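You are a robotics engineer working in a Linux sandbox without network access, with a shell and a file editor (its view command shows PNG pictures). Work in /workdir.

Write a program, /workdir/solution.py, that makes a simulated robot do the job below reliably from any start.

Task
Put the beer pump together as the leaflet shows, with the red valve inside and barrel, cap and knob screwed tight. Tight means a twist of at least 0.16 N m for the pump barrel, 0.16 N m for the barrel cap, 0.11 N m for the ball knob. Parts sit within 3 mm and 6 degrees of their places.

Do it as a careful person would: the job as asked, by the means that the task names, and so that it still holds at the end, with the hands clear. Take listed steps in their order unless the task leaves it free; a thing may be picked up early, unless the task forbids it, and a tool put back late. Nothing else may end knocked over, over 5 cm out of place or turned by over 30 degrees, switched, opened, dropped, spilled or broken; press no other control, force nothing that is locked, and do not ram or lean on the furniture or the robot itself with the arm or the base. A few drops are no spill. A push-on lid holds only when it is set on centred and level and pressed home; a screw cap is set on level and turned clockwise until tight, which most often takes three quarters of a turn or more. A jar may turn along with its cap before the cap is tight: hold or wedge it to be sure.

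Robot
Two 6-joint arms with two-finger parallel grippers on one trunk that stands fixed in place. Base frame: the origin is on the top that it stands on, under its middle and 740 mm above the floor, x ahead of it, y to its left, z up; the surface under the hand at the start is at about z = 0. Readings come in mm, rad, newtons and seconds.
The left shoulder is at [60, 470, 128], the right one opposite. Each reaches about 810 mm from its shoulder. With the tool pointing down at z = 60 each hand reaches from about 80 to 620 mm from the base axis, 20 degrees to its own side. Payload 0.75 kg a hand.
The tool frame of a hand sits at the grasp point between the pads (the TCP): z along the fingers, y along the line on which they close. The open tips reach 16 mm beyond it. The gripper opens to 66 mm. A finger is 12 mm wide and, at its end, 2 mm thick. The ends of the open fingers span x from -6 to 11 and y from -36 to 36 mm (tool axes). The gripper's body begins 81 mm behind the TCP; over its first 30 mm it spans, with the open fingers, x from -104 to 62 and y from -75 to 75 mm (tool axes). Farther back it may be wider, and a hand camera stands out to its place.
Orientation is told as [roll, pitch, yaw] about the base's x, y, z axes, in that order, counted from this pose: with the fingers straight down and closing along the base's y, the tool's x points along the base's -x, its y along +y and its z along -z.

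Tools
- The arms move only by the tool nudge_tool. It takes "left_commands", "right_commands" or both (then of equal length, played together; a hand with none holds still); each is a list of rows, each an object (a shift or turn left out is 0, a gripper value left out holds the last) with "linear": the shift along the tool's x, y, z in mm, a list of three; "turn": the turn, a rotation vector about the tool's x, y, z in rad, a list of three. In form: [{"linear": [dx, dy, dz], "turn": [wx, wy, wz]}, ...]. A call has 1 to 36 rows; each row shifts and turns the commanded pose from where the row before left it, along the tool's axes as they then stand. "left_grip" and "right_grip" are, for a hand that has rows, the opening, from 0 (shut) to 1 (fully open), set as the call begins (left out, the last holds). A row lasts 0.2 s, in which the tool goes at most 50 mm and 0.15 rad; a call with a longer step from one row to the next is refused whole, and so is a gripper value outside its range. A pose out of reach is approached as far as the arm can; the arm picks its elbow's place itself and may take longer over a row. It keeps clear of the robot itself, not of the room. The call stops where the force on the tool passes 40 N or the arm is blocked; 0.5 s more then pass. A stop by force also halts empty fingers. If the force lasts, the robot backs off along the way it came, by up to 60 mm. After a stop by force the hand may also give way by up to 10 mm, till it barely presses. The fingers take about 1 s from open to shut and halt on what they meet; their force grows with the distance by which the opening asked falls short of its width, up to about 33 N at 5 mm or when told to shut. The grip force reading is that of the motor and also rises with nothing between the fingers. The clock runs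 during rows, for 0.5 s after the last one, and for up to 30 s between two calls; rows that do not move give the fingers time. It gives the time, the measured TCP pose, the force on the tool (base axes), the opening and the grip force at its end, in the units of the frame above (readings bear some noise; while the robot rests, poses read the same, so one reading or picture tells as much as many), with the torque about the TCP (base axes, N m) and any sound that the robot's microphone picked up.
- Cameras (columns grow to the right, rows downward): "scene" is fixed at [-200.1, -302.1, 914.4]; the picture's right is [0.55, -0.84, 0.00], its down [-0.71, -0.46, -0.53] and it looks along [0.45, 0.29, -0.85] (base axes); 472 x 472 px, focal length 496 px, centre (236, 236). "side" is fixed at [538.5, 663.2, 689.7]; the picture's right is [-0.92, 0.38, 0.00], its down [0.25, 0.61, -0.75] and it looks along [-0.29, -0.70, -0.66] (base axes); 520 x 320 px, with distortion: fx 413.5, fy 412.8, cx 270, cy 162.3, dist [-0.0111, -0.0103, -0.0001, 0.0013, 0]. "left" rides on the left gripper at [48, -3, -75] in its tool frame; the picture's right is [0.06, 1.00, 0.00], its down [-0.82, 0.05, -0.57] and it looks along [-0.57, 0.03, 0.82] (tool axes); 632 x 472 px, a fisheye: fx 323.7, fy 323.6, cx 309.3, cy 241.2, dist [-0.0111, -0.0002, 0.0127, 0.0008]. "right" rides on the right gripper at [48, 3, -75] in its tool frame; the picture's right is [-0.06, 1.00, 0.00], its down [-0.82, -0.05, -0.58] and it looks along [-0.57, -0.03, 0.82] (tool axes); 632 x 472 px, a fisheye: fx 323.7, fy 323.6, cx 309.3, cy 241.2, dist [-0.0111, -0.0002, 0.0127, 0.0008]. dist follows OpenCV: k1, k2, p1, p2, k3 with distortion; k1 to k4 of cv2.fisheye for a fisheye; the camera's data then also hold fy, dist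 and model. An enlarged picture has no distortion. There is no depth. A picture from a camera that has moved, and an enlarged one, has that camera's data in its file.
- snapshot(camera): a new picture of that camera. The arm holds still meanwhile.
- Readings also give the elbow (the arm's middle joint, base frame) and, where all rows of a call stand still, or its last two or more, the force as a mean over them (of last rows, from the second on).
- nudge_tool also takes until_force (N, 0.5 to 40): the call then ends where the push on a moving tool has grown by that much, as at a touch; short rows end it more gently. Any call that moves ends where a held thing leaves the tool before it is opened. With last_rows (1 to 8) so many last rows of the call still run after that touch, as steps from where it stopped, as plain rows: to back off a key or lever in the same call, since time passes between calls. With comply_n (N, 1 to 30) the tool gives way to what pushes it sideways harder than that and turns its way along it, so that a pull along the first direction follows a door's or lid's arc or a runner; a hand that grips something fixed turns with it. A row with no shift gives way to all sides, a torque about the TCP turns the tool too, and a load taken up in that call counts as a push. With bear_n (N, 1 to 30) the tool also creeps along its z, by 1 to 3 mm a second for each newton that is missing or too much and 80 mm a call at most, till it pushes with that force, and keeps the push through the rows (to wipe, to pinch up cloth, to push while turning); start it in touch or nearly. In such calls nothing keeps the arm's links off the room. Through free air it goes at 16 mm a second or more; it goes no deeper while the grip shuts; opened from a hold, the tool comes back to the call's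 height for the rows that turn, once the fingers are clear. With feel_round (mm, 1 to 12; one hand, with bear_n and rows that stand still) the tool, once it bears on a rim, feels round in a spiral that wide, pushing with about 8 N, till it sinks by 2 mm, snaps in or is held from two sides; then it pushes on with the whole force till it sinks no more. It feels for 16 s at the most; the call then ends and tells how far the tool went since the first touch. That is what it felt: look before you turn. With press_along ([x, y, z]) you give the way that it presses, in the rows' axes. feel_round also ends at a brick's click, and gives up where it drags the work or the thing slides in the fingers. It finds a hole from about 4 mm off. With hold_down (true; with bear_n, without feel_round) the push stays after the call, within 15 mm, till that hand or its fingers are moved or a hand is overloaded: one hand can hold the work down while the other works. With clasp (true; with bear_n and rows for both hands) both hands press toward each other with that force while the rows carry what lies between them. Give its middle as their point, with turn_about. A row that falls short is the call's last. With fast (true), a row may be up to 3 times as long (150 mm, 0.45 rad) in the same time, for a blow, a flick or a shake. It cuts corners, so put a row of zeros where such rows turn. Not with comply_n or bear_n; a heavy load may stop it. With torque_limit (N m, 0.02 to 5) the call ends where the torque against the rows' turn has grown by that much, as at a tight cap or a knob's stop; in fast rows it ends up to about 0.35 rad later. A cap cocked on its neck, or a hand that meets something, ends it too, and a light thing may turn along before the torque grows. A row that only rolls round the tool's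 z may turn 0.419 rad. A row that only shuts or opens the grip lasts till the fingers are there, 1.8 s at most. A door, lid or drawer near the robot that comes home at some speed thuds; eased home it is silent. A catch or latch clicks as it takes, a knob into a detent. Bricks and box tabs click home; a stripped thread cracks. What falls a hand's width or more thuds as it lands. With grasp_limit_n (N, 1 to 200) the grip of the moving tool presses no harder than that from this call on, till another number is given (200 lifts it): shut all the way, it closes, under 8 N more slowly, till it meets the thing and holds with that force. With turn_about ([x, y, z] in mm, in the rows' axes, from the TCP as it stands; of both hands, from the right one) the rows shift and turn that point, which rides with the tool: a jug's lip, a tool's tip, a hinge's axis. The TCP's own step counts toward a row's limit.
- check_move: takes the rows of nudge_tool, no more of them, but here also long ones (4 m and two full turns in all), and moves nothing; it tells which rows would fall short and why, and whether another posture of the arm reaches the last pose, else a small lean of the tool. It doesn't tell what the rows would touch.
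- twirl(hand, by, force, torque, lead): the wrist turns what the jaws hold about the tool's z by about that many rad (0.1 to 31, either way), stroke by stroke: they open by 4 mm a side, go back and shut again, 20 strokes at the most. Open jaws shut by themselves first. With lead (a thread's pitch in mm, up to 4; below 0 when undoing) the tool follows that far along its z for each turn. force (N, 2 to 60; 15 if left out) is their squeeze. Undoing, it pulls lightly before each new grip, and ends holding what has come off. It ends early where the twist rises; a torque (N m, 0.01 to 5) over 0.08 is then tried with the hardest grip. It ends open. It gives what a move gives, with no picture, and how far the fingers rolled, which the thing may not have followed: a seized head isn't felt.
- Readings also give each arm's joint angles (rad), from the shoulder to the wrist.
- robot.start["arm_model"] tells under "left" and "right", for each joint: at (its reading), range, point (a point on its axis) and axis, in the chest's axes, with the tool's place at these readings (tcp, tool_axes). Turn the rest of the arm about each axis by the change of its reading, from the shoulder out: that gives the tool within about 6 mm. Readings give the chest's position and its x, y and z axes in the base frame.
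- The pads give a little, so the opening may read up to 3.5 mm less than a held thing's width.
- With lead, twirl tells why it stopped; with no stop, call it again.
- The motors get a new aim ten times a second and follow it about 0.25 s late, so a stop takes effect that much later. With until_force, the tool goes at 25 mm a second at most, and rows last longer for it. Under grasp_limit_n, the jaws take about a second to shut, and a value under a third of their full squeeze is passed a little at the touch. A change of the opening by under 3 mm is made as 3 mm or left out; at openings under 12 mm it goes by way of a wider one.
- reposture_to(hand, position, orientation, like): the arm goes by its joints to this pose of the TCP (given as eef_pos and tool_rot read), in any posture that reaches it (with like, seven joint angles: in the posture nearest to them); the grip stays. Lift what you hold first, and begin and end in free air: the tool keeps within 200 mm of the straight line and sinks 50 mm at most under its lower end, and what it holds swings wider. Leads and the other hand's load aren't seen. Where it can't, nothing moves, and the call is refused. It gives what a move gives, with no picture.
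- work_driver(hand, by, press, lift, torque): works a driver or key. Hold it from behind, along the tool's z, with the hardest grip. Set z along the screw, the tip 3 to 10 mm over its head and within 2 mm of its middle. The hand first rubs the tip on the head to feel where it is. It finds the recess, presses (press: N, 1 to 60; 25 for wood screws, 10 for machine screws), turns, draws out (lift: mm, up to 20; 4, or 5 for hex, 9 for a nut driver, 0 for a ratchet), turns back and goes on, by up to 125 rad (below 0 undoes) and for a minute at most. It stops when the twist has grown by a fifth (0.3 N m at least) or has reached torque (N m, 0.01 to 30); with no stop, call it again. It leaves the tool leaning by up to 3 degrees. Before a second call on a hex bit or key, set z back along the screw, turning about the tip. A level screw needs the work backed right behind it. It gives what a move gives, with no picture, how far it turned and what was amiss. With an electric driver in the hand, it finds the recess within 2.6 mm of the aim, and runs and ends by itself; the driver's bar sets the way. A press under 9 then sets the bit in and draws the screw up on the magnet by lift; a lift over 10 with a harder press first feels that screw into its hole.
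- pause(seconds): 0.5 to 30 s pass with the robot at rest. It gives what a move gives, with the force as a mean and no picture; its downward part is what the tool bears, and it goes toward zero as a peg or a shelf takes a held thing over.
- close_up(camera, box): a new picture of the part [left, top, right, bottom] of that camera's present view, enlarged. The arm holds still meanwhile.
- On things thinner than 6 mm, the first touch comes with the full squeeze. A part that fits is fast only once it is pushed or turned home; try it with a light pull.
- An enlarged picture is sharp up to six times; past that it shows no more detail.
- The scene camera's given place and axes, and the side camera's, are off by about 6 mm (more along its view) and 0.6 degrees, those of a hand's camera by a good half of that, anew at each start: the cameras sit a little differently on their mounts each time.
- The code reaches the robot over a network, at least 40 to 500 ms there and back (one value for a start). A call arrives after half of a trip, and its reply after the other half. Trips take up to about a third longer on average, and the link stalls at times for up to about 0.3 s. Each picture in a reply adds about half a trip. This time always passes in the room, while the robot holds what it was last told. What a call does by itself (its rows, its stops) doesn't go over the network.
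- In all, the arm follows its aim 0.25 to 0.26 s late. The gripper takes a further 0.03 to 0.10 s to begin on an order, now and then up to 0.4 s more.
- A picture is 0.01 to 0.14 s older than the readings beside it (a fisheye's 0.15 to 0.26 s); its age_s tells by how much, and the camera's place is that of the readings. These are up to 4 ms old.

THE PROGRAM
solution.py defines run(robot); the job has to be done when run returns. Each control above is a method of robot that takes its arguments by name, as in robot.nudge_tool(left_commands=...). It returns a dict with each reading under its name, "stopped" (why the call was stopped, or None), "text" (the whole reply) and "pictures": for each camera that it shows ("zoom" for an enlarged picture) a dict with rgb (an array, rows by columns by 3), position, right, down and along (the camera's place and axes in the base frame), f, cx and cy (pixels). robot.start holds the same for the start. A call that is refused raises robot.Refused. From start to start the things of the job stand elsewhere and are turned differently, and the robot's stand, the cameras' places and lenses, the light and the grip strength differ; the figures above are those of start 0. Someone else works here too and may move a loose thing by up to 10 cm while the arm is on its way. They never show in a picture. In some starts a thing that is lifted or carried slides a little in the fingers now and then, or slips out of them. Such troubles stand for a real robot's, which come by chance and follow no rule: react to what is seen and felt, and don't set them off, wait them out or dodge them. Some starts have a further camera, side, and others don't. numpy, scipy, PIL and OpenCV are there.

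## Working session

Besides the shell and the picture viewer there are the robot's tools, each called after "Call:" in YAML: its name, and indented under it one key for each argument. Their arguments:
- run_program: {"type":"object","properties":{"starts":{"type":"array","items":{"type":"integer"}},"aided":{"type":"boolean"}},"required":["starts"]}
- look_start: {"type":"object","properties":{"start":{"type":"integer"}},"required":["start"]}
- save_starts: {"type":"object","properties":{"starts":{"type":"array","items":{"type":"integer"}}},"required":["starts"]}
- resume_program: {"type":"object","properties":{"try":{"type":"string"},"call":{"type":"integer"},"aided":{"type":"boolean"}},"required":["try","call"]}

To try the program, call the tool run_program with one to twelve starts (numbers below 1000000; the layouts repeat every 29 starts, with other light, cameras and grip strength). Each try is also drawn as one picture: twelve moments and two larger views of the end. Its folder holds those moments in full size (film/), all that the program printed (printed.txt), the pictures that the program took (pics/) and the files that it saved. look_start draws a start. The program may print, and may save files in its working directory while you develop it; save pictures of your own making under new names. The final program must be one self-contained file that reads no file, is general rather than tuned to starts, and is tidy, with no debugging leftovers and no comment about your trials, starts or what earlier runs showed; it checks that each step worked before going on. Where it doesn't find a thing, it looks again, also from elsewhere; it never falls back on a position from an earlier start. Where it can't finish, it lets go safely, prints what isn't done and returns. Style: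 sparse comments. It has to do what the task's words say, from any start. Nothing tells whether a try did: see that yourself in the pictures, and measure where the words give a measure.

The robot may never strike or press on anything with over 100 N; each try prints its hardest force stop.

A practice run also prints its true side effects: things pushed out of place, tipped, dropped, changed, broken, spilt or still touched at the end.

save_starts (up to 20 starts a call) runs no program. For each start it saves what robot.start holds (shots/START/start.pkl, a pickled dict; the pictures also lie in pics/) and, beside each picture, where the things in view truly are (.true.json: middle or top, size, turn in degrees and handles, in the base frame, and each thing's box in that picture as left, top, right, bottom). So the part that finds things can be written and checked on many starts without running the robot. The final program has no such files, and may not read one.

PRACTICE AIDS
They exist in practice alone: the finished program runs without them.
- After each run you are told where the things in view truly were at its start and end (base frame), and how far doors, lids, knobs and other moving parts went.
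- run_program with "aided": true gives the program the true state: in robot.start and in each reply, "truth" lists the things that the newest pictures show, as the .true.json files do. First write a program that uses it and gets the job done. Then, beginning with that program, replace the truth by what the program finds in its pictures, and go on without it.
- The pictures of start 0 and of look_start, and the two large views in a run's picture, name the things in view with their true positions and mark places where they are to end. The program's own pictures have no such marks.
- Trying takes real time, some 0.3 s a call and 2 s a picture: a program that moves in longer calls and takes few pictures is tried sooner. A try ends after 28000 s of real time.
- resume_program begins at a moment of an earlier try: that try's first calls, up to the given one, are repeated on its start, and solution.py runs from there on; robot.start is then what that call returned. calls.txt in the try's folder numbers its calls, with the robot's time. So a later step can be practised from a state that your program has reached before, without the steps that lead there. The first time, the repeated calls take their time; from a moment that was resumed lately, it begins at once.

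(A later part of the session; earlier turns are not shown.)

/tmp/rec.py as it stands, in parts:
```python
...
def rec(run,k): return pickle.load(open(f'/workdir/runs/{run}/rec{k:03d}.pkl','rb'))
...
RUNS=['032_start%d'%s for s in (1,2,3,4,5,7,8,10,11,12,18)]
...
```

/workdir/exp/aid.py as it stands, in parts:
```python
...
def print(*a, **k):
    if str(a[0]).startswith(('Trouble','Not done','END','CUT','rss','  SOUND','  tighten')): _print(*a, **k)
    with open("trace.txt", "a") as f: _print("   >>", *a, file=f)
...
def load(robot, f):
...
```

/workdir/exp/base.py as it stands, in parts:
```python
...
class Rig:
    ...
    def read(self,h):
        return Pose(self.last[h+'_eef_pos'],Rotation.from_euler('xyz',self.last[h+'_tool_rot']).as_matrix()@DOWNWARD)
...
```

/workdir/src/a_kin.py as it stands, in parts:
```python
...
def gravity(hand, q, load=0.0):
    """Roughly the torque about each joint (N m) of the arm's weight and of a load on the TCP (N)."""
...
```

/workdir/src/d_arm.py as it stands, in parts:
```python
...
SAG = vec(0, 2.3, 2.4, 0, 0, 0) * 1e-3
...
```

View /workdir/v/a.png

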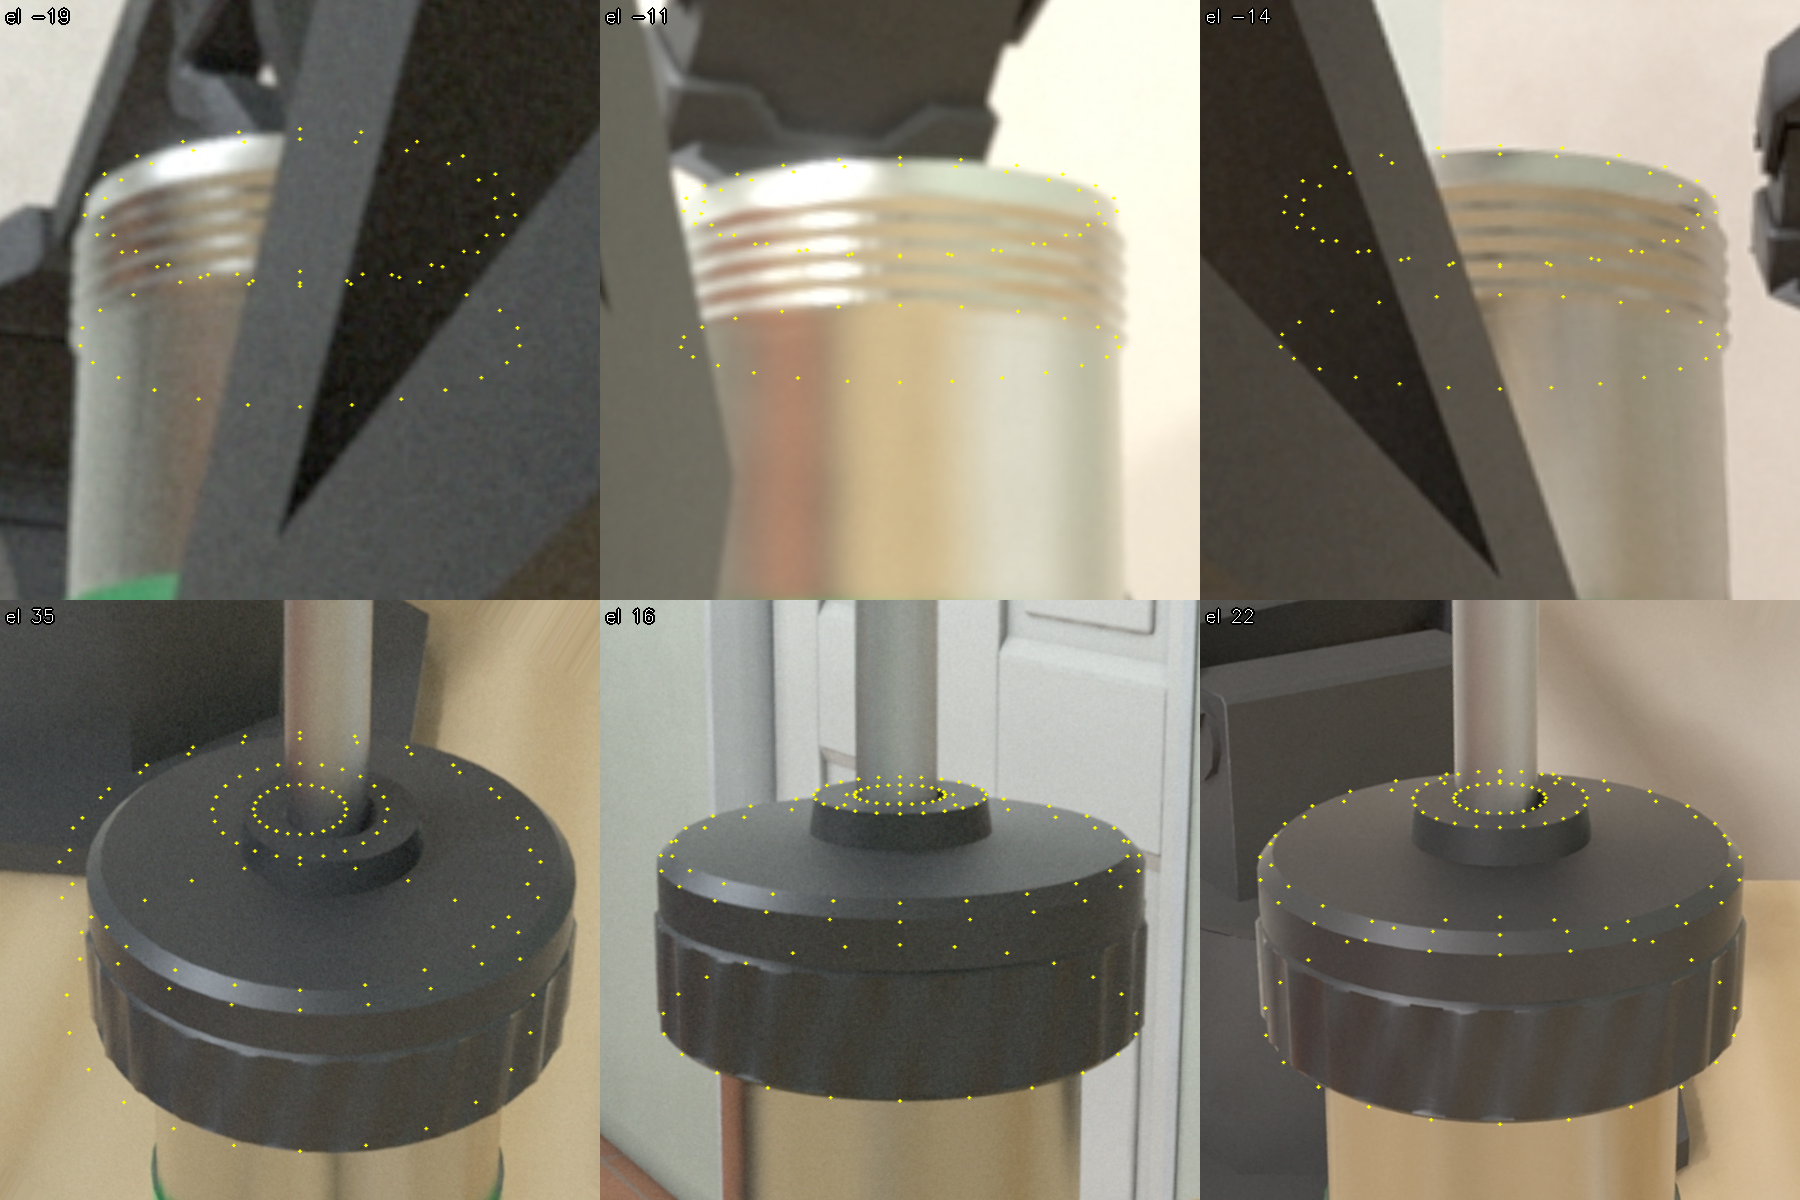

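```bash
cd /workdir; cat > /tmp/u8.py <<'E'
exec(open('/tmp/rec.py').read())
import matplotlib; matplotlib.use('Agg'); import matplotlib.pyplot as plt
E
python -c "import matplotlib" 2>&1; cat > /tmp/u8.py <<'E'
exec(open('/tmp/rec.py').read())
np.set_printoptions(precision=1,suppress=True,linewidth=220)
for run in RUNS[:8]:
    M=pickle.load(open(f'runs/{run}/moves.pkl','rb'))
    for h in (0,1):
        rest=[(c,a[h]) for c,n,a in M if n=='pause']
        rows=[]
        for (c0,a0),(c1,a1) in zip(rest,rest[1:]):
            if c1-c0!=2 : continue
            dq=a1[1]-a0[1]; da=a1[2]-a0[2]
            if np.abs(da).max()<1e-4 or np.abs(dq).max()>0.05: continue
            e=a1[2]-a1[1]+SAG*gravity(a1[0],a1[1])
            if a1[4]: continue
            rows.append(np.r_[dq,da,e])
        R=np.array(rows)*1e3
        if len(R)<10: continue
        txt=''
        for j in range(6):
            up=R[R[:,j]>0.5,12+j]; dn=R[R[:,j]<-0.5,12+j]
            txt+=' | %5.1f±%.1f %5.1f±%.1f'%(np.median(up),1.48*np.median(np.abs(up-np.median(up))),np.median(dn),1.48*np.median(np.abs(dn-np.median(dn)))) if len(up) and len(dn) else ' |'+' '*20
        print(run[9:].ljust(2),h,'%3d'%len(R),txt)
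E
python /tmp/u8.py
```

```text
Traceback (most recent call last):
  File "<string>", line 1, in <module>
    import matplotlib
ModuleNotFoundError: No module named 'matplotlib'
1  0  19  |   4.5±2.9   0.2±1.3 |   5.9±7.7 -16.6±1.1 |  -2.1±10.1 -12.4±2.3 |  -0.1±3.5  -0.7±2.8 |   0.4±2.6   0.6±1.9 |   0.5±6.5  -3.2±5.8
2  0  12  |   6.8±1.1   1.6±3.9 |   4.3±4.0 -12.4±8.4 |  -7.8±12.5 -10.6±10.9 |  11.2±2.7   2.7±0.0 |  -1.4±1.5  13.4±7.7 |  -0.6±3.6  -3.3±4.6
3  0  14  |   4.7±4.8 -12.3±11.0 |   9.9±7.9  -7.4±4.1 |  -0.9±17.0 -11.4±6.7 |   1.4±2.7  -2.6±1.0 |   3.7±10.2   3.9±9.1 |  -1.4±12.6  -4.7±4.7
3  1  13  |   2.7±1.1  -0.9±7.4 |   1.5±4.8 -15.4±8.9 |   3.7±6.8  -8.7±13.1 |   1.9±15.9   3.1±12.2 |   6.3±0.0  -1.0±6.3 |   3.8±2.4  -0.8±4.3
4  0  10  |   4.7±2.5  -3.8±1.0 |   7.1±5.2  -4.5±13.1 |   2.1±0.5   0.8±9.2 |  -1.3±1.7  -2.5±3.8 |   3.5±11.0   0.8±4.7 |   4.4±2.2  -7.6±0.5
4  1  12  |   2.5±2.2  -4.7±2.7 |   2.4±4.7  -8.6±3.1 |   5.1±1.2  -9.6±5.0 |   3.1±6.4   0.8±7.1 |   4.4±5.6   0.7±3.7 |   6.4±2.6   1.7±9.0
7  1  22  |   3.1±2.7  -4.9±2.0 |   6.6±4.3 -10.0±19.2 |   3.8±1.5  -7.2±7.4 |  -0.7±4.2  -3.3±5.6 |  -1.3±4.1  -1.6±5.0 |   2.1±7.2   1.4±11.9
8  0  12  |   3.4±5.3   7.7±0.0 |   7.1±4.8 -17.7±4.1 |   1.8±6.2 -11.7±6.4 |  -3.5±0.1  -5.0±2.4 |   2.4±4.6   0.7±4.0 |   5.2±7.7  -1.0±8.7
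10 0  13  |   2.8±3.0  -5.7±0.9 |   2.4±9.8 -18.7±6.2 |   2.3±4.7  -9.0±3.1 |  12.2±5.6  10.9±9.4 |   4.9±2.0   3.2±1.9 |   1.5±4.4  -0.8±6.9
10 1  16  |   3.0±0.8  -3.4±3.0 |   3.3±4.7  -1.7±21.6 |   5.2±1.9  -8.5±2.5 |  -0.6±3.0  -1.3±1.9 |  -1.1±4.5  -1.7±1.1 |   7.5±6.3  -2.3±3.3
```

```bash
cd /workdir; cat > /tmp/u9.py <<'E'
exec(open('/tmp/rec.py').read())
np.set_printoptions(precision=1,suppress=True,linewidth=220,sign=' ',floatmode='fixed')
f=lambda v:' '.join('%6.1f'%x for x in v)
for run,lo,hi,h in (('032_start2',400,432,0),('032_start12',140,175,0)):
    M=pickle.load(open(f'runs/{run}/moves.pkl','rb'))
    rest=[(c,a[h]) for c,n,a in M if n=='pause' and lo<=c<=hi]
    for (c0,a0),(c1,a1) in zip(rest,rest[1:]):
        dq=a1[1]-a0[1]; da=a1[2]-a0[2]; e=a1[2]-a1[1]+SAG*gravity(a1[0],a1[1])
        print(c1,'da',f(da*1e3),' dq',f(dq*1e3),' e',f(e*1e3),' sl',f(a1[3]*1e3))
    print()
E
python /tmp/u9.py; sed -n '/^40[0-9] /,/^432 /p' runs/032_start2/trace.txt | cut -c1-170 | head -50
```

```text
405 da  -10.5    6.7   -9.9   -4.5  -11.6    0.0  dq   -2.4    6.1   -1.6   -0.3  -18.5    2.7  e   -1.1    2.3  -15.7   -4.3   13.4   -0.4  sl    2.9   -6.5   -9.0   -2.0   11.2    1.6
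407 da   10.3    1.1    7.4    1.7   11.5   -5.0  dq    1.0    1.0    3.4    0.4   10.6   -2.1  e    8.2    2.3  -11.8   -2.9   14.3   -3.3  sl    3.7   -6.7   -9.0   -2.0   12.4    1.1
409 da   -4.1   -8.8   -7.0   -2.0   -1.8    4.5  dq    0.0    0.3   -0.6   -0.1   -2.8    2.0  e    4.1   -6.8  -18.2   -4.9   15.3   -0.8  sl    3.7   -6.7  -10.0   -2.5   12.4    1.1
411 da    0.0    0.0    0.0    0.0    0.0    0.0  dq   -0.1   -0.4    0.4   -0.0    0.1   -0.1  e    4.2   -6.4  -18.5   -4.9   15.2   -0.8  sl    3.7   -6.7  -10.0   -2.5   12.4    1.1
414 da  235.3 -612.0 -192.1   -0.7  808.9 2726.1  dq  222.7 -610.3 -210.0    4.8  821.7 2717.4  e   16.8  -17.4    0.3  -10.3    2.4    7.9  sl    8.4  -10.1   -7.8   -5.7    7.4    2.3
417 da    7.0   -4.4   53.2   -0.3  -53.5    8.4  dq    8.3   -6.7   57.2   -0.8  -54.2    5.5  e   15.5  -15.1   -3.6   -9.9    3.0   10.9  sl    9.8   -8.4   -8.7   -6.9    6.3    4.4
419 da    1.4   18.1    3.1   -1.2   -4.5    2.1  dq    7.5    1.6    5.9   -5.0   -6.3    5.5  e    9.3    1.5   -6.4   -6.1    4.8    7.5  sl    7.0   -7.4  -10.9   -5.6    7.0    3.5
421 da  -12.6    1.0  -16.2    5.3    6.8  -11.0  dq   -7.2    2.1   -2.1    4.2    0.6   -0.4  e    3.9    0.4  -20.5   -4.9   10.9   -3.1  sl    8.0   -7.6  -13.0   -6.3    7.9    2.6
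423 da   10.7  -23.9   59.2   -4.7  -45.6   -0.9  dq    0.8  -11.8   48.8   -0.4  -41.5    0.3  e   13.9  -11.9  -10.1   -9.2    6.9   -4.3  sl    8.0   -7.6  -13.0   -6.3    7.9    2.6
425 da   -5.3    6.7  203.9   -0.0 -193.7   -0.5  dq    0.0   -2.6  201.2   -3.9 -194.7   -4.9  e    8.5   -2.5   -7.3   -5.4    7.9    0.2  sl    8.0   -7.6  -13.0   -6.3    7.9    2.6
427 da   -0.1  -14.3   40.8    4.0  -43.5    9.9  dq   -0.5  -16.3   25.2    4.4  -37.4    0.0  e    9.0   -0.8    8.4   -5.8    1.7   10.0  sl    8.0   -7.6  -13.0   -6.3    7.9    2.6
429 da   -0.4   27.3 -345.8   -0.5  301.1   -1.2  dq    0.0   26.6 -313.1    0.6  291.0    0.5  e    8.5    0.2  -24.6   -6.9   11.8    8.3  sl    8.0   -7.6  -13.0   -6.3    7.9    2.6
432 da  -11.5  -28.9   73.0   10.0  -47.1  -16.0  dq   -3.9  -16.7   59.7    4.6  -41.0   -1.6  e    0.9  -12.2  -11.2   -1.5    5.7   -6.0  sl    6.8   -5.6  -15.4   -4.8    8.2    0.6

142 da    4.6   21.4   38.6   -0.1  -38.4    5.4  dq   -0.8    2.4   23.4   -1.2  -38.0    0.7  e    1.4    9.5    7.8    0.5   -0.9    1.4  sl    0.7   -9.6   -1.7   -0.7    3.1   -3.6
144 da   -0.9  -47.5  -58.0   -1.0   68.5  -10.9  dq   -0.9  -23.0  -35.5   -0.2   56.1   -2.7  e    1.5  -15.2  -14.6   -0.4   11.5   -6.7  sl    0.7   -9.6   -1.7   -0.7    3.1   -3.6
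147 da    5.9   33.3   32.2   -2.5  -28.3    9.2  dq    0.7   10.5   19.6   -1.1  -28.1    1.5  e    6.7    7.7   -2.0   -1.8   11.3    0.9  sl    1.4   -4.9   -4.7   -0.2    8.4   -3.7
149 da    0.7    5.7  -15.0    4.5    8.3   -5.0  dq    0.5    8.3   -1.5   -0.0    7.2   -0.9  e    6.9    5.2  -15.6    2.7   12.4   -3.2  sl    2.0   -3.6   -7.4    0.3    9.1   -3.7
151 da   -4.3    1.3   -2.7    0.5    0.6    0.0  dq   -0.1    1.7   -3.4    0.1    1.7   -0.3  e    2.7    4.8  -14.9    3.2   11.3   -2.9  sl    2.0   -3.2   -8.5    0.8    9.1   -3.7
153 da    4.9   -8.1    5.9    0.5   -6.0    5.0  dq    0.4    0.9   -1.9    4.9   -3.3    0.8  e    7.2   -4.2   -7.1   -1.1    8.6    1.3  sl    2.3   -3.2   -8.5   -1.4   10.5   -3.5
155 da   -4.5   -8.5    7.0   -6.2    7.5   -4.8  dq   -0.8   -2.1    2.4   -3.4    9.2    0.3  e    3.5  -10.7   -2.5   -3.9    6.8   -3.8  sl    2.3   -3.3   -8.2   -1.6    6.7   -3.5
157 da    4.9   16.9  -13.7    1.7   -9.8   -0.0  dq    2.1    2.7   -2.5   -4.0   -9.9   -0.6  e    6.3    3.6  -13.7    1.8    6.9   -3.1  sl    2.1   -2.9   -7.9   -1.6    7.7   -3.5
159 da  -10.0  -16.5   14.3    2.0    7.0    0.0  dq   -0.4   -0.9    0.5    1.1    7.6   -0.8  e   -3.3  -12.1    0.1    2.7    6.3   -2.4  sl    1.1   -3.4   -7.6    0.8    5.7   -3.5
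161 da    4.0   29.3   24.2    2.3  -44.7    5.5  dq   -0.3    6.4   12.9    2.1  -30.7    4.6  e    1.0   10.9   11.4    2.9   -7.8   -1.5  sl    1.1   -3.4   -7.6    0.8    5.7   -3.5
163 da   -0.0  -41.8  -66.2   -1.9   75.8   -7.9  dq   -0.8  -15.0  -38.7    3.3   56.2   -1.2  e    1.7  -16.0  -15.9   -2.3   11.8   -8.2  sl    1.1   -3.4   -7.6    0.8    5.7   -3.5
166 da   -8.2   29.6   37.6   -2.0  -35.0   -2.2  dq   -5.2    9.6   17.9   -0.3  -30.1   -5.9  e   -1.2    4.1    3.7   -4.0    7.0   -4.5  sl    2.0   -4.1   -4.6    0.4    7.6   -2.2
168 da   10.6   -8.1    5.0   -0.4    4.8   11.3  dq    0.8   -0.2    6.3   -1.1    1.0    1.7  e    8.6   -3.8    2.4   -3.2   10.8    5.1  sl    3.1   -4.1   -3.4   -0.5    7.0   -0.7
170 da    1.2   21.4   25.0   -1.0  -43.3    2.0  dq    3.3   13.5   26.3   -1.2  -39.6    4.9  e    6.6    4.1    0.9   -3.0    7.1    2.3  sl    3.1   -4.1   -3.4   -0.5    7.0   -0.7
172 da   -9.7    9.3   15.0    1.9  -24.3   -9.7  dq    0.1    4.5    7.7   -0.1  -14.1    1.1  e   -3.2    8.9    8.2   -1.0   -3.1   -8.5  sl    3.1   -4.1   -3.4   -0.5    7.0   -0.7
174 da    0.0    0.0    0.0    0.0    0.0    0.0  dq   -0.6    4.3    6.6   -0.1  -13.0   -1.7  e   -2.6    4.7    1.5   -0.9    9.9   -6.8  sl    3.1   -4.1   -3.4   -0.5    7.0   -0.7

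400 close camera=left box=[219, 80, 397, 250] t=None pic 61
   >> inspect barrel cap 0.78 1.00 [ 0.63 -0.5   1.5 ]
401 nudge left=2 t=886.2 | l p [170.9  60.3  43.4] z [ 0.1 -0. ] F [ 1.  -0.4  2. ] tw -0.03 q6 0.02 w 65.5
402 nudge left=3 t=887.4 | l p [169.3  59.   21.8] z [-0.1  0.1] F [ 0.2 -0.7  1.2] tw -0.10 q6 0.02 w 65.5
403 pause seconds=0.7 t=888.8 | l p [169.2  59.9  20.9] z [-0.1  0.1] F [ 0.6 -0.6  1.7] tw -0.08 q6 0.02 w 65.5
404 nudge left=1 t=889.6 | l p [170.9  56.7  19. ] z [ 0.2 -0.7] F [0.  2.  1.4] tw -0.03 q6 0.02 w 65.5
405 pause seconds=0.7 t=890.9 | l p [171.1  56.7  18.7] z [ 0.2 -0.7] F [-0.5  1.6  1. ] tw 0.01 q6 0.02 w 65.5
406 nudge left=1 t=891.7 | l p [170.5  59.1  17.5] z [-0. -0.] F [0.7 0.4 1. ] tw -0.00 q6 0.02 w 65.5
407 pause seconds=0.7 t=893.0 | l p [169.8  59.9  17.4] z [-0.1  0.1] F [0.3 0.7 1.3] tw 0.02 q6 0.02 w 65.5
408 nudge left=1 t=893.9 | l p [169.9  59.5  17.3] z [-0.1  0.1] F [ 0.1  0.1 -1.5] tw 0.03 q6 0.02 w 65.5
409 pause seconds=0.7 t=895.2 | l p [170.   59.2  17.4] z [-0. -0.] F [-0.1 -1.5 -0.6] tw 0.02 q6 0.02 w 65.5
410 nudge left=1 left_grip=0.0 t=896.9 | l p [169.9  59.5  17.5] z [-0.  0.] F [-0.1 -0.   0.5] tw 0.04 q6 0.02 w 45.5
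411 pause seconds=0.7 t=898.2 | l p [170.   59.3  17.5] z [-0. -0.] F [-0.2 -0.9 -0. ] tw 0.04 q6 0.02 w 45.5
   >> close left barrel cap width 45.5 [0.31 0.04 0.46]
412 nudge left=4 t=899.7 | l p [169.5  61.2  38.6] z [-0.2  0.6] F [ 0.2 -1.5 -2.7] tw 0.01 q6 0.02 w 45.5
413 nudge left=25 t=905.5 | l p [ 70.9 182.  308. ] z [-0.3 -0. ] F [ 0.8 -3.1  2.4] tw -0.08 q6 2.74 w 45.5
414 pause seconds=0.7 t=906.8 | l p [ 70.8 182.1 307.6] z [-0.3 -0. ] F [ 1.  -3.7  2.4] tw -0.07 q6 2.74 w 45.5
415 close camera=left box=[196, 75, 404, 311] t=None pic 62
   >> held barrel cap ['0.86', '0.86', '0.81', '0.13', '0.83'] [-1.06 -0.1  -0.99] [0.01 0.   0.  ]
   >> line up 0.46 0.64 [-0.72 -1.49  0.01]
416 nudge left=3 t=909.0 | l p [ 68.7 179.9 293. ] z [-0.3 -0.2] F [ 1.2 -3.5  2.9] tw -0.08 q6 2.74 w 45.5
417 pause seconds=0.7 t=910.4 | l p [ 68.6 180.  292.8] z [-0.3 -0.2] F [ 1.  -3.4  2.1] tw -0.07 q6 2.74 w 45.5
418 nudge left=1 t=911.2 | l p [ 67.4 179.3 290.9] z [-0.  -0.2] F [0.9 0.  1. ] tw -0.07 q6 2.75 w 45.5
419 pause seconds=0.7 t=912.5 | l p [ 67.4 179.3 290.6] z [ 0.  -0.2] F [0.7 0.1 1.1] tw -0.07 q6 2.75 w 45.5
420 nudge left=1 t=913.3 | l p [ 68.7 178.9 290.4] z [-0.2 -0.1] F [-0.1  3.3 -2.6] tw 0.01 q6 2.75 w 45.5
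421 pause seconds=0.7 t=914.6 | l p [ 68.7 178.8 290.6] z [-0.2 -0.1] F [-0.4  2.2 -1.9] tw 0.03 q6 2.75 w 45.5
422 nudge left=4 t=916.1 | l p [ 68.7 179.7 280.1] z [-0.2 -0.4] F [ 0.1 -3.7  1.9] tw 0.06 q6 2.75 w 45.5
423 pause seconds=0.7 t=917.4 | l p [ 68.5 179.6 279.6] z [-0.2 -0.4] F [ 0.4 -3.4  2. ] tw 0.06 q6 2.75 w 45.5
   >>   lower 73 73.0 [-0.48  0.31]
424 nudge until_force=14.0 left=16 t=921.4 | l p [ 69.3 177.9 220.6] z [-0.  -0.3] F [0.1 0.  2.9] tw 0.10 q6 2.74 w 45.5
425 pause seconds=0.7 t=922.7 | l p [ 69.2 178.1 220.2] z [ 0.  -0.2] F [ 0.3 -0.2  1.7] tw 0.06 q6 2.74 w 45.5
   >>   lower 15 13.6 [ 0.37 -0.93]
426 nudge left=4 t=924.2 | l p [ 68.7 177.7 217.5] z [-0.1 -1.7] F [ 0.6 -1.1 10.9] tw -0.08 q6 2.74 w 45.5
427 pause seconds=0.7 t=925.5 | l p [ 68.5 177.5 217.4] z [-0.2 -1.8] F [ 0.8 -1.3 11.5] tw -0.12 q6 2.74 w 45.5
   >>   lower 2 10.9 [ 1.17 -0.49]
428 nudge left=12 t=928.5 | l p [ 68.5 177.8 302.8] z [-0.2 -1.5] F [ 0.7  2.6 -3.1] tw -0.01 q6 2.74 w 45.5
429 pause seconds=0.7 t=929.9 | l p [ 68.5 177.8 303. ] z [-0.2 -1.5] F [ 0.   2.9 -3. ] tw -0.06 q6 2.74 w 45.5
430 close camera=left box=[196, 84, 403, 314] t=None pic 63
   >> held barrel cap ['0.86', '0.86', '0.86', '0.23', '0.88'] [ 0.19  0.24 -1.92] [0.02 0.   0.  ]
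   >> line up 0.55 0.42 [-0.09  0.29  0.05]
431 nudge left=3 t=932.5 | l p [ 68.6 180.5 290.4] z [-0.5 -1.4] F [-0.8 -4.   2. ] tw 0.07 q6 2.74 w 45.5
432 pause seconds=0.7 t=933.8 | l p [ 68.6 180.6 290.3] z [-0.5 -1.4] F [-0.6 -3.7  2.1] tw 0.08 q6 2.74 w 45.5
```

```bash
cd /workdir; for s in 1 3 4 8 10 11 12 18; do echo "=== $s"; sed -n '/ck knob_on/,$p' runs/032_start$s/trace.txt | grep '>>' | cut -c7-120; done; sed -n '/ck knob_on/,$p' runs/032_start8/trace.txt | tail -62 | cut -c1-200
```

```text
=== 1
== ck knob_on call 672 pics 78 cpu 245
  stroke 5.5 rise 7.2 twist 0.06 False [0.38 0.51]
  stroke 11.1 rise 5.5 twist 0.12 False [ 1.97 -0.79]
  stroke 16.7 rise 1.5 twist 0.06 False [0.87 0.52]
  stroke 22.3 rise 0.1 twist 0.05 False [ 0.78 -0.27]
  stroke 27.9 rise -0.9 twist 0.11 False [0.58 0.14]
  stroke 33.4 rise -1.8 twist 0.09 False [ 1.18 -1.46]
  stroke 39.0 rise -2.3 twist 0.09 False [ 1.69 -1.85]
  stroke 44.6 rise -2.8 twist 0.07 False [ 0.48 -0.06]
  stroke 50.2 rise -3.7 twist 0.10 False [0.68 0.35]
  tighten [0.14 0.11 0.2  0.18 0.19 0.14 0.12 0.17 0.17 0.18]
measure ball knob 1.00 0.19 [ 0.2  -0.05 -0.42] [ 0. -0.]
measure ball knob 0.82 0.94 [-0.53 -1.47  0.34] [ 0.01 -0.01]
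The ball knob is in place.
END calls 842 pics 80 cpu 250
rss 181
=== 3
== ck knob_on call 585 pics 67 cpu 266
  stroke 5.4 rise 7.6 twist 0.12 False [-0.85 -0.54]
  stroke 11.0 rise 4.9 twist 0.05 False [-0.17 -1.15]
  stroke 16.6 rise 3.3 twist 0.04 False [0.25 0.35]
  stroke 22.1 rise 2.0 twist 0.09 False [-0.46 -0.76]
  stroke 27.7 rise 1.3 twist 0.10 False [-0.55 -0.55]
  stroke 33.3 rise -0.3 twist 0.08 False [0.16 0.75]
  stroke 38.9 rise -1.8 twist 0.10 False [ 0.74 -1.66]
  stroke 39.3 rise -1.0 twist -0.11 True [3.6  0.14]
  tighten [0.14 0.17 0.19 0.15 0.15 0.15 0.21 0.22 0.15 0.16]
measure ball knob 0.88 0.52 [-0.07 -1.12 -0.65] [ 0. -0.]
The ball knob is in place.
END calls 725 pics 68 cpu 269
rss 184
=== 4
== ck knob_on call 571 pics 67 cpu 251
  stroke 5.4 rise 8.0 twist 0.09 False [-0.34 -0.31]
  stroke 11.0 rise 4.4 twist 0.08 False [ 0.74 -1.41]
  stroke 16.6 rise 1.1 twist 0.04 False [ 0.74 -1.72]
  stroke 22.2 rise -0.8 twist 0.06 False [-0.45 -0.02]
  stroke 27.8 rise -3.9 twist 0.10 False [ 0.15 -0.54]
  stroke 33.3 rise -6.8 twist 0.07 False [-0.44 -0.14]
  stroke 38.9 rise -9.7 twist 0.09 False [-0.35 -0.75]
  stroke 41.4 rise -10.8 twist -0.09 True [ 1.19 -3.12]
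  tighten [0.16 0.18 0.17 0.2  0.17 0.2  0.15 0.23 0.19 0.19]
measure ball knob 0.99 0.80 [ 1.75 -2.43  1.51] [-0.01 -0.01]
The ball knob is in place.
END calls 715 pics 68 cpu 256
rss 185
=== 8
== ck knob_on call 534 pics 60 cpu 244
  stroke 5.4 rise 8.0 twist 0.05 False [0.3  1.89]
  stroke 11.0 rise 6.6 twist 0.06 False [ 1.81 -0.55]
  stroke 16.6 rise 5.1 twist 0.08 False [1.52 0.35]
  stroke 22.2 rise 3.5 twist 0.11 False [1.33 0.35]
  stroke 27.8 rise 1.9 twist 0.09 False [ 1.02 -0.96]
  stroke 33.3 rise 0.8 twist 0.09 False [ 0.12 -0.57]
  stroke 38.9 rise -0.5 twist 0.11 False [ 0.43 -0.76]
  stroke 41.2 rise -0.2 twist -0.09 True [ 0.63 -0.78]
  tighten [0.14 0.2  0.14 0.14 0.23 0.17 0.16 0.14 0.2  0.14]
measure ball knob 1.00 0.38 [ 0.7  -0.37  0.85] [ 0.01 -0.  ]
measure ball knob 0.96 1.00 [-0.07 -1.08  0.68] [-0.01 -0.01]
The ball knob is in place.
END calls 674 pics 62 cpu 247
rss 181
=== 10
== ck knob_on call 682 pics 80 cpu 284
  stroke 5.5 rise 6.3 twist 0.06 False [-1.55 -0.38]
  stroke 11.1 rise 4.0 twist 0.05 False [0.24 1.72]
  stroke 16.6 rise 1.8 twist 0.09 False [0.81 2.63]
  stroke 22.2 rise 0.2 twist 0.02 False [-0.01  1.24]
  stroke 27.8 rise -1.1 twist 0.06 False [-1.35  0.47]
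  stroke 33.3 rise -2.9 twist 0.08 False [-1.87  0.28]
  stroke 38.9 rise -3.1 twist 0.07 False [-3.05  2.77]
  stroke 39.0 rise -2.6 twist -0.05 True [-3.13  2.15]
  tighten [0.17 0.15 0.18 0.16 0.2  0.2  0.2  0.18 0.14 0.16]
measure ball knob 0.94 1.00 [-2.82  3.17  1.32] [-0.02  0.01]
The ball knob is in place.
END calls 836 pics 81 cpu 287
rss 183
=== 11
== ck knob_on call 582 pics 65 cpu 231
  stroke 5.5 rise 6.4 twist 0.10 False [-1.16 -0.61]
  stroke 11.0 rise 5.2 twist 0.09 False [-0.41 -1.63]
  stroke 16.6 rise 4.7 twist 0.07 False [-1.59 -0.72]
  stroke 22.2 rise 2.7 twist 0.10 False [-1.88 -0.83]
  stroke 27.7 rise 1.6 twist 0.08 False [-0.9  -1.21]
  stroke 33.3 rise -0.1 twist 0.08 False [-1.48 -1.4 ]
  stroke 38.9 rise -1.4 twist 0.16 False [-3.91 -2.89]
  stroke 39.0 rise 1.5 twist -0.13 True [-1.99 -3.13]
  tighten [0.12 0.2  0.21 0.19 0.19 0.17 0.19 0.19 0.23 0.19]
measure ball knob 0.84 0.86 [ 0.84 -5.35  0.29] [-0.02 -0.01]
The ball knob is in place.
END calls 728 pics 66 cpu 234
rss 181
=== 12
== ck knob_on call 643 pics 69 cpu 234
  stroke 5.6 rise 5.9 twist 0.07 False [-0.55  0.34]
  stroke 11.2 rise 4.4 twist 0.10 False [ 0.7  -0.73]
  stroke 16.8 rise 2.4 twist 0.08 False [ 0.64 -0.21]
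  stroke 22.3 rise 0.3 twist 0.07 False [0.62 0.  ]
  stroke 27.9 rise -1.6 twist 0.06 False [0.69 0.33]
  stroke 33.5 rise -2.9 twist 0.06 False [0.35 0.43]
  stroke 39.0 rise -4.4 twist 0.04 False [-0.06 -0.26]
  stroke 39.2 rise -3.9 twist -0.12 True [ 0.44 -0.36]
  tighten [0.12 0.18 0.16 0.17 0.18 0.1  0.21 0.15 0.15 0.14]
measure ball knob 1.00 0.29 [ 0.67 -0.21  0.25] [ 0. -0.]
measure ball knob 0.96 1.00 [-0.91 -0.29  1.24] [-0.01 -0.01]
The ball knob is in place.
END calls 816 pics 71 cpu 238
rss 182
=== 18
== ck knob_on call 676 pics 70 cpu 279
  stroke 5.5 rise 7.5 twist 0.06 False [0.15 1.09]
  stroke 11.1 rise 6.6 twist 0.08 False [ 1.84 -0.6 ]
  stroke 16.7 rise 5.0 twist 0.07 False [0.74 0.41]
  stroke 22.3 rise 3.2 twist 0.09 False [0.13 0.81]
  stroke 27.8 rise 1.6 twist 0.11 False [0.63 0.71]
  stroke 33.4 rise -0.3 twist 0.09 False [0.82 0.61]
  stroke 39.0 rise -1.7 twist 0.12 False [ 0.92 -0.38]
  stroke 39.1 rise -2.3 twist -0.14 True [-0.21  1.1 ]
  tighten [0.11 0.15 0.14 0.13 0.18 0.17 0.18 0.17 0.16 0.16]
measure ball knob 0.96 1.00 [ 0.49 -1.34  1.16] [ 0.01 -0.01]
The ball knob is in place.
END calls 824 pics 71 cpu 283
rss 189
621 pause seconds=0.7 t=1382.9 | l p [109.6 140.3 288.4] z [0.3 0.2] F [-0.1  1.7  0.1] tw -0.00 q6 -2.80 w 31.0
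622 nudge left=1 left_grip=0.864 t=1384.3 | l p [109.3 139.8 288.3] z [ 0.2 -0. ] F [-0.  -0.5  0.6] tw 0.02 q6 -2.80 w 57.0
623 pause seconds=0.7 t=1385.8 | l p [109.3 139.8 288.2] z [0.1 0.1] F [-0.  -1.1  1. ] tw 0.02 q6 -2.80 w 57.0
624 nudge left=14 t=1389.4 | l p [110.2 139.7 287.9] z [ 0.3 -0. ] F [ 0.6 -1.2  0.7] tw -0.05 q6 2.79 w 57.0
625 pause seconds=0.7 t=1390.9 | l p [110.2 139.7 287.8] z [0.3 0. ] F [ 0.4 -0.6  0.4] tw -0.06 q6 2.79 w 57.0
626 nudge left=1 t=1391.8 | l p [109.5 141.1 289.2] z [0.2 0.1] F [-1.2 -2.7  0.9] tw 0.05 q6 2.79 w 57.0
627 pause seconds=0.7 t=1393.4 | l p [109.6 141.2 289.4] z [ 0.2 -0. ] F [ 0.1 -2.6  0.2] tw 0.03 q6 2.79 w 57.0
628 nudge left=1 left_grip=0.0 t=1394.8 | l p [109.3 140.9 289.6] z [ 0.2 -0.2] F [-0.1 -2.8  0.6] tw 0.07 q6 2.79 w 32.0
629 pause seconds=0.7 t=1396.3 | l p [109.4 140.9 289.6] z [ 0.2 -0.2] F [ 0.  -3.   0.3] tw 0.04 q6 2.79 w 32.0
630 nudge left=3 t=1397.7 | l p [109.3 141.  289.4] z [ 0.3 -0.4] F [-0.3 -1.3 14.7] tw 0.04 q6 2.79 w 32.0
631 nudge torque_limit=0.125 left=36 t=1406.8 | l p [109.2 141.5 288.5] z [ 0.3 -0.2] F [-0.2  0.1 12.6] tw 0.06 q6 -0.07 w 32.0
632 nudge torque_limit=0.125 left=34 t=1416.0 | l p [109.7 140.1 288.1] z [ 0.4 -0.2] F [0.2 0.6 9.5] tw 0.17 q6 -2.78 w 31.8
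633 pause seconds=0.7 t=1417.5 | l p [109.8 140.1 288. ] z [ 0.4 -0.1] F [-0.5 -0.   8.8] tw 0.11 q6 -2.79 w 31.8
   >>   stroke 38.9 rise -0.5 twist 0.11 False [ 0.43 -0.76]
634 nudge left=3 t=1418.9 | l p [109.8 140.1 288.1] z [ 0.4 -0.2] F [-0.5 -1.8  4.7] tw -0.10 q6 -2.78 w 31.8
635 pause seconds=0.7 t=1420.4 | l p [109.8 140.1 288.1] z [ 0.4 -0.2] F [ 0.4 -1.6  3.3] tw -0.08 q6 -2.78 w 31.8
636 nudge left=1 left_grip=0.864 t=1421.7 | l p [109.8 140.4 288.1] z [ 0.4 -0.1] F [ 0.1 -0.1  0.6] tw -0.04 q6 -2.78 w 56.8
637 pause seconds=0.7 t=1423.4 | l p [109.8 140.4 288.1] z [ 0.4 -0.1] F [ 0.1  0.3 -0.1] tw -0.06 q6 -2.78 w 56.8
638 nudge left=14 t=1427.0 | l p [111.1 140.4 287.8] z [ 0.8 -0.1] F [ 0.  -0.4  0.8] tw -0.03 q6 2.79 w 56.8
639 pause seconds=0.7 t=1428.4 | l p [111.1 140.4 287.8] z [ 0.7 -0.1] F [ 0.3 -0.3  0.5] tw -0.07 q6 2.80 w 56.8
640 nudge left=1 t=1429.5 | l p [109.7 140.3 287.7] z [ 0.2 -0.1] F [ 0.2 -2.2  0.4] tw 0.09 q6 2.79 w 56.8
641 pause seconds=0.7 t=1430.9 | l p [109.7 140.4 287.6] z [ 0.2 -0.1] F [-0.2 -1.3  0.9] tw 0.04 q6 2.79 w 56.8
642 nudge left=1 left_grip=0.0 t=1432.3 | l p [110.  140.7 287.5] z [0.2 0. ] F [-0.6 -0.5  0.9] tw 0.03 q6 2.78 w 31.5
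643 pause seconds=0.7 t=1433.8 | l p [110.  140.8 287.5] z [0.2 0. ] F [-0.6 -0.8  0.5] tw 0.05 q6 2.78 w 31.5
644 nudge left=3 t=1435.1 | l p [110.  140.6 287.4] z [ 0.3 -0. ] F [-0.3 -1.1 13.4] tw 0.05 q6 2.79 w 31.5
645 nudge torque_limit=0.125 left=36 t=1443.3 | l p [110.  140.  287.7] z [ 0.3 -0.1] F [1.  1.1 2.5] tw -0.12 q6 0.53 w 31.5 STOP stopped in row 29 (left hand): the torque grew by the amount asked; t
646 pause seconds=0.7 t=1444.8 | l p [110.  140.  287.8] z [ 0.3 -0.2] F [0.1 0.8 1. ] tw -0.09 q6 0.53 w 31.5
   >>   stroke 41.2 rise -0.2 twist -0.09 True [ 0.63 -0.78]
647 nudge left=3 t=1446.1 | l p [110.  140.  287.6] z [ 0.3 -0.2] F [-0.4 -2.4 12.5] tw -0.10 q6 0.53 w 31.5
648 nudge left=1 t=1447.2 | l p [109.9 140.  287.6] z [ 0.3 -0.1] F [0.2 1.4 9.7] tw 0.14 q6 0.53 w 31.5
649 nudge left=1 t=1448.1 | l p [110.  139.9 287.6] z [ 0.3 -0.1] F [-0.7  1.8 10.2] tw 0.20 q6 0.50 w 31.5
650 nudge left=1 t=1449.1 | l p [110.  139.8 287.6] z [ 0.3 -0.1] F [ 0.  -1.3 10.9] tw 0.14 q6 0.48 w 31.5
651 nudge left=1 t=1450.1 | l p [110.  139.9 287.6] z [ 0.3 -0.1] F [-0.5  1.2  9.4] tw 0.14 q6 0.45 w 31.5
652 nudge left=1 t=1451.1 | l p [110.1 139.9 287.6] z [ 0.4 -0.1] F [ 0.6  1.  10.7] tw 0.23 q6 0.43 w 31.5
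653 nudge left=1 t=1452.1 | l p [110.1 139.9 287.6] z [ 0.3 -0.1] F [-0.3 -1.1 11.4] tw 0.17 q6 0.40 w 31.5
654 nudge left=1 t=1453.1 | l p [110.1 139.9 287.5] z [ 0.3 -0.1] F [-0.3  1.1  8.8] tw 0.16 q6 0.38 w 31.5
655 nudge left=1 t=1454.1 | l p [110.1 139.9 287.5] z [ 0.3 -0.1] F [-0.2 -0.3 12. ] tw 0.14 q6 0.35 w 31.5
656 nudge left=1 t=1455.1 | l p [110.1 139.8 287.5] z [ 0.4 -0.1] F [-0.7  1.   9.7] tw 0.20 q6 0.32 w 31.5
657 nudge left=1 t=1456.0 | l p [110.2 139.8 287.5] z [ 0.3 -0. ] F [-0.2  0.4 10.2] tw 0.14 q6 0.30 w 31.5
   >>   tighten [0.14 0.2  0.14 0.14 0.23 0.17 0.16 0.14 0.2  0.14]
658 pause seconds=0.7 t=1457.5 | l p [110.2 139.8 287.5] z [0.3 0. ] F [-0.2 -0.5 11.4] tw 0.12 q6 0.30 w 31.5
659 nudge left=3 t=1458.9 | l p [110.3 139.8 287.6] z [ 0.3 -0. ] F [0.7 0.2 3.2] tw -0.09 q6 0.30 w 31.5
660 nudge left=1 left_grip=0.864 t=1460.3 | l p [110.  139.9 287.6] z [ 0.1 -0. ] F [ 0.  -1.1  1.1] tw -0.08 q6 0.30 w 57.5
661 pause seconds=0.7 t=1461.8 | l p [110.  139.9 287.5] z [ 0.1 -0. ] F [-0.2 -0.8  0.7] tw -0.04 q6 0.30 w 57.5
662 nudge left=5 t=1463.5 | l p [110.3 140.  330.4] z [0.2 0.1] F [-0.5  4.9 -4. ] tw -0.01 q6 0.31 w 57.5
663 nudge right=1 right_grip=0.455 t=1464.9 | r p [108.6 141.2 233.5] z [-34.7  45.4] F [-0.1  0.4 -0.2] tw -0.04 q6 1.19 w 29.8
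664 pause seconds=0.7 t=1466.4 | r p [108.7 141.2 233.6] z [-34.7  45.4] F [-0.2  0.1 -0.1] tw -0.01 q6 1.20 w 29.8
665 nudge right=5 t=1468.2 | r p [137.5 106.6 231. ] z [-34.7  45.4] F [ 2.6  6.1 -1. ] tw -0.09 q6 1.16 w 29.8
666 nudge left=9 left_grip=1.0 t=1470.9 | l p [146.4 350.6 303.5] z [ 11.2 -13.1] F [ 0.4 -0.3  2. ] tw -0.02 q6 0.11 w 66.0
667 nudge left=1 left_grip=1.0 t=1471.8 | l p [150.5 350.1 299.4] z [ 10.4 -13. ] F [ 0.2 -0.2  2.8] tw 0.04 q6 0.07 w 66.0
668 nudge right=25 t=1478.3 | r p [123.7  25.4 350.6] z [-10.5  37.4] F [ 0.7  0.1 -1.4] tw -0.06 q6 0.04 w 29.8
669 pause seconds=0.7 t=1479.8 | r p [123.5  25.2 352.2] z [-10.5  37.5] F [-0.1 -0.4 -2.2] tw -0.06 q6 0.03 w 29.8
670 close camera=right box=[275, 122, 369, 224] t=None pic 61
   >> measure ball knob 1.00 0.38 [ 0.7  -0.37  0.85] [ 0.01 -0.  ]
671 nudge right=9 t=1483.2 | r p [ 84.5  98.6 338.7] z [27.3 28.8] F [-1.6  5.8  4. ] tw 0.02 q6 1.04 w 29.8
672 pause seconds=0.7 t=1484.7 | r p [ 84.8  98.7 338.3] z [27.3 28.8] F [-0.8  6.   3.6] tw 0.03 q6 1.05 w 29.8
673 close camera=right box=[267, 56, 400, 201] t=None pic 62
   >> measure ball knob 0.96 1.00 [-0.07 -1.08  0.68] [-0.01 -0.01]
   >> The ball knob is in place.
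674 nudge right=17 right_grip=1.0 t=1489.6 | r p [ 152.4 -351.6  298.6] z [10.7 13.1] F [-0.2  0.6  2.9] tw -0.08 q6 0.03 w 65.8
   >> END calls 674 pics 62 cpu 247
   >> rss 181
```

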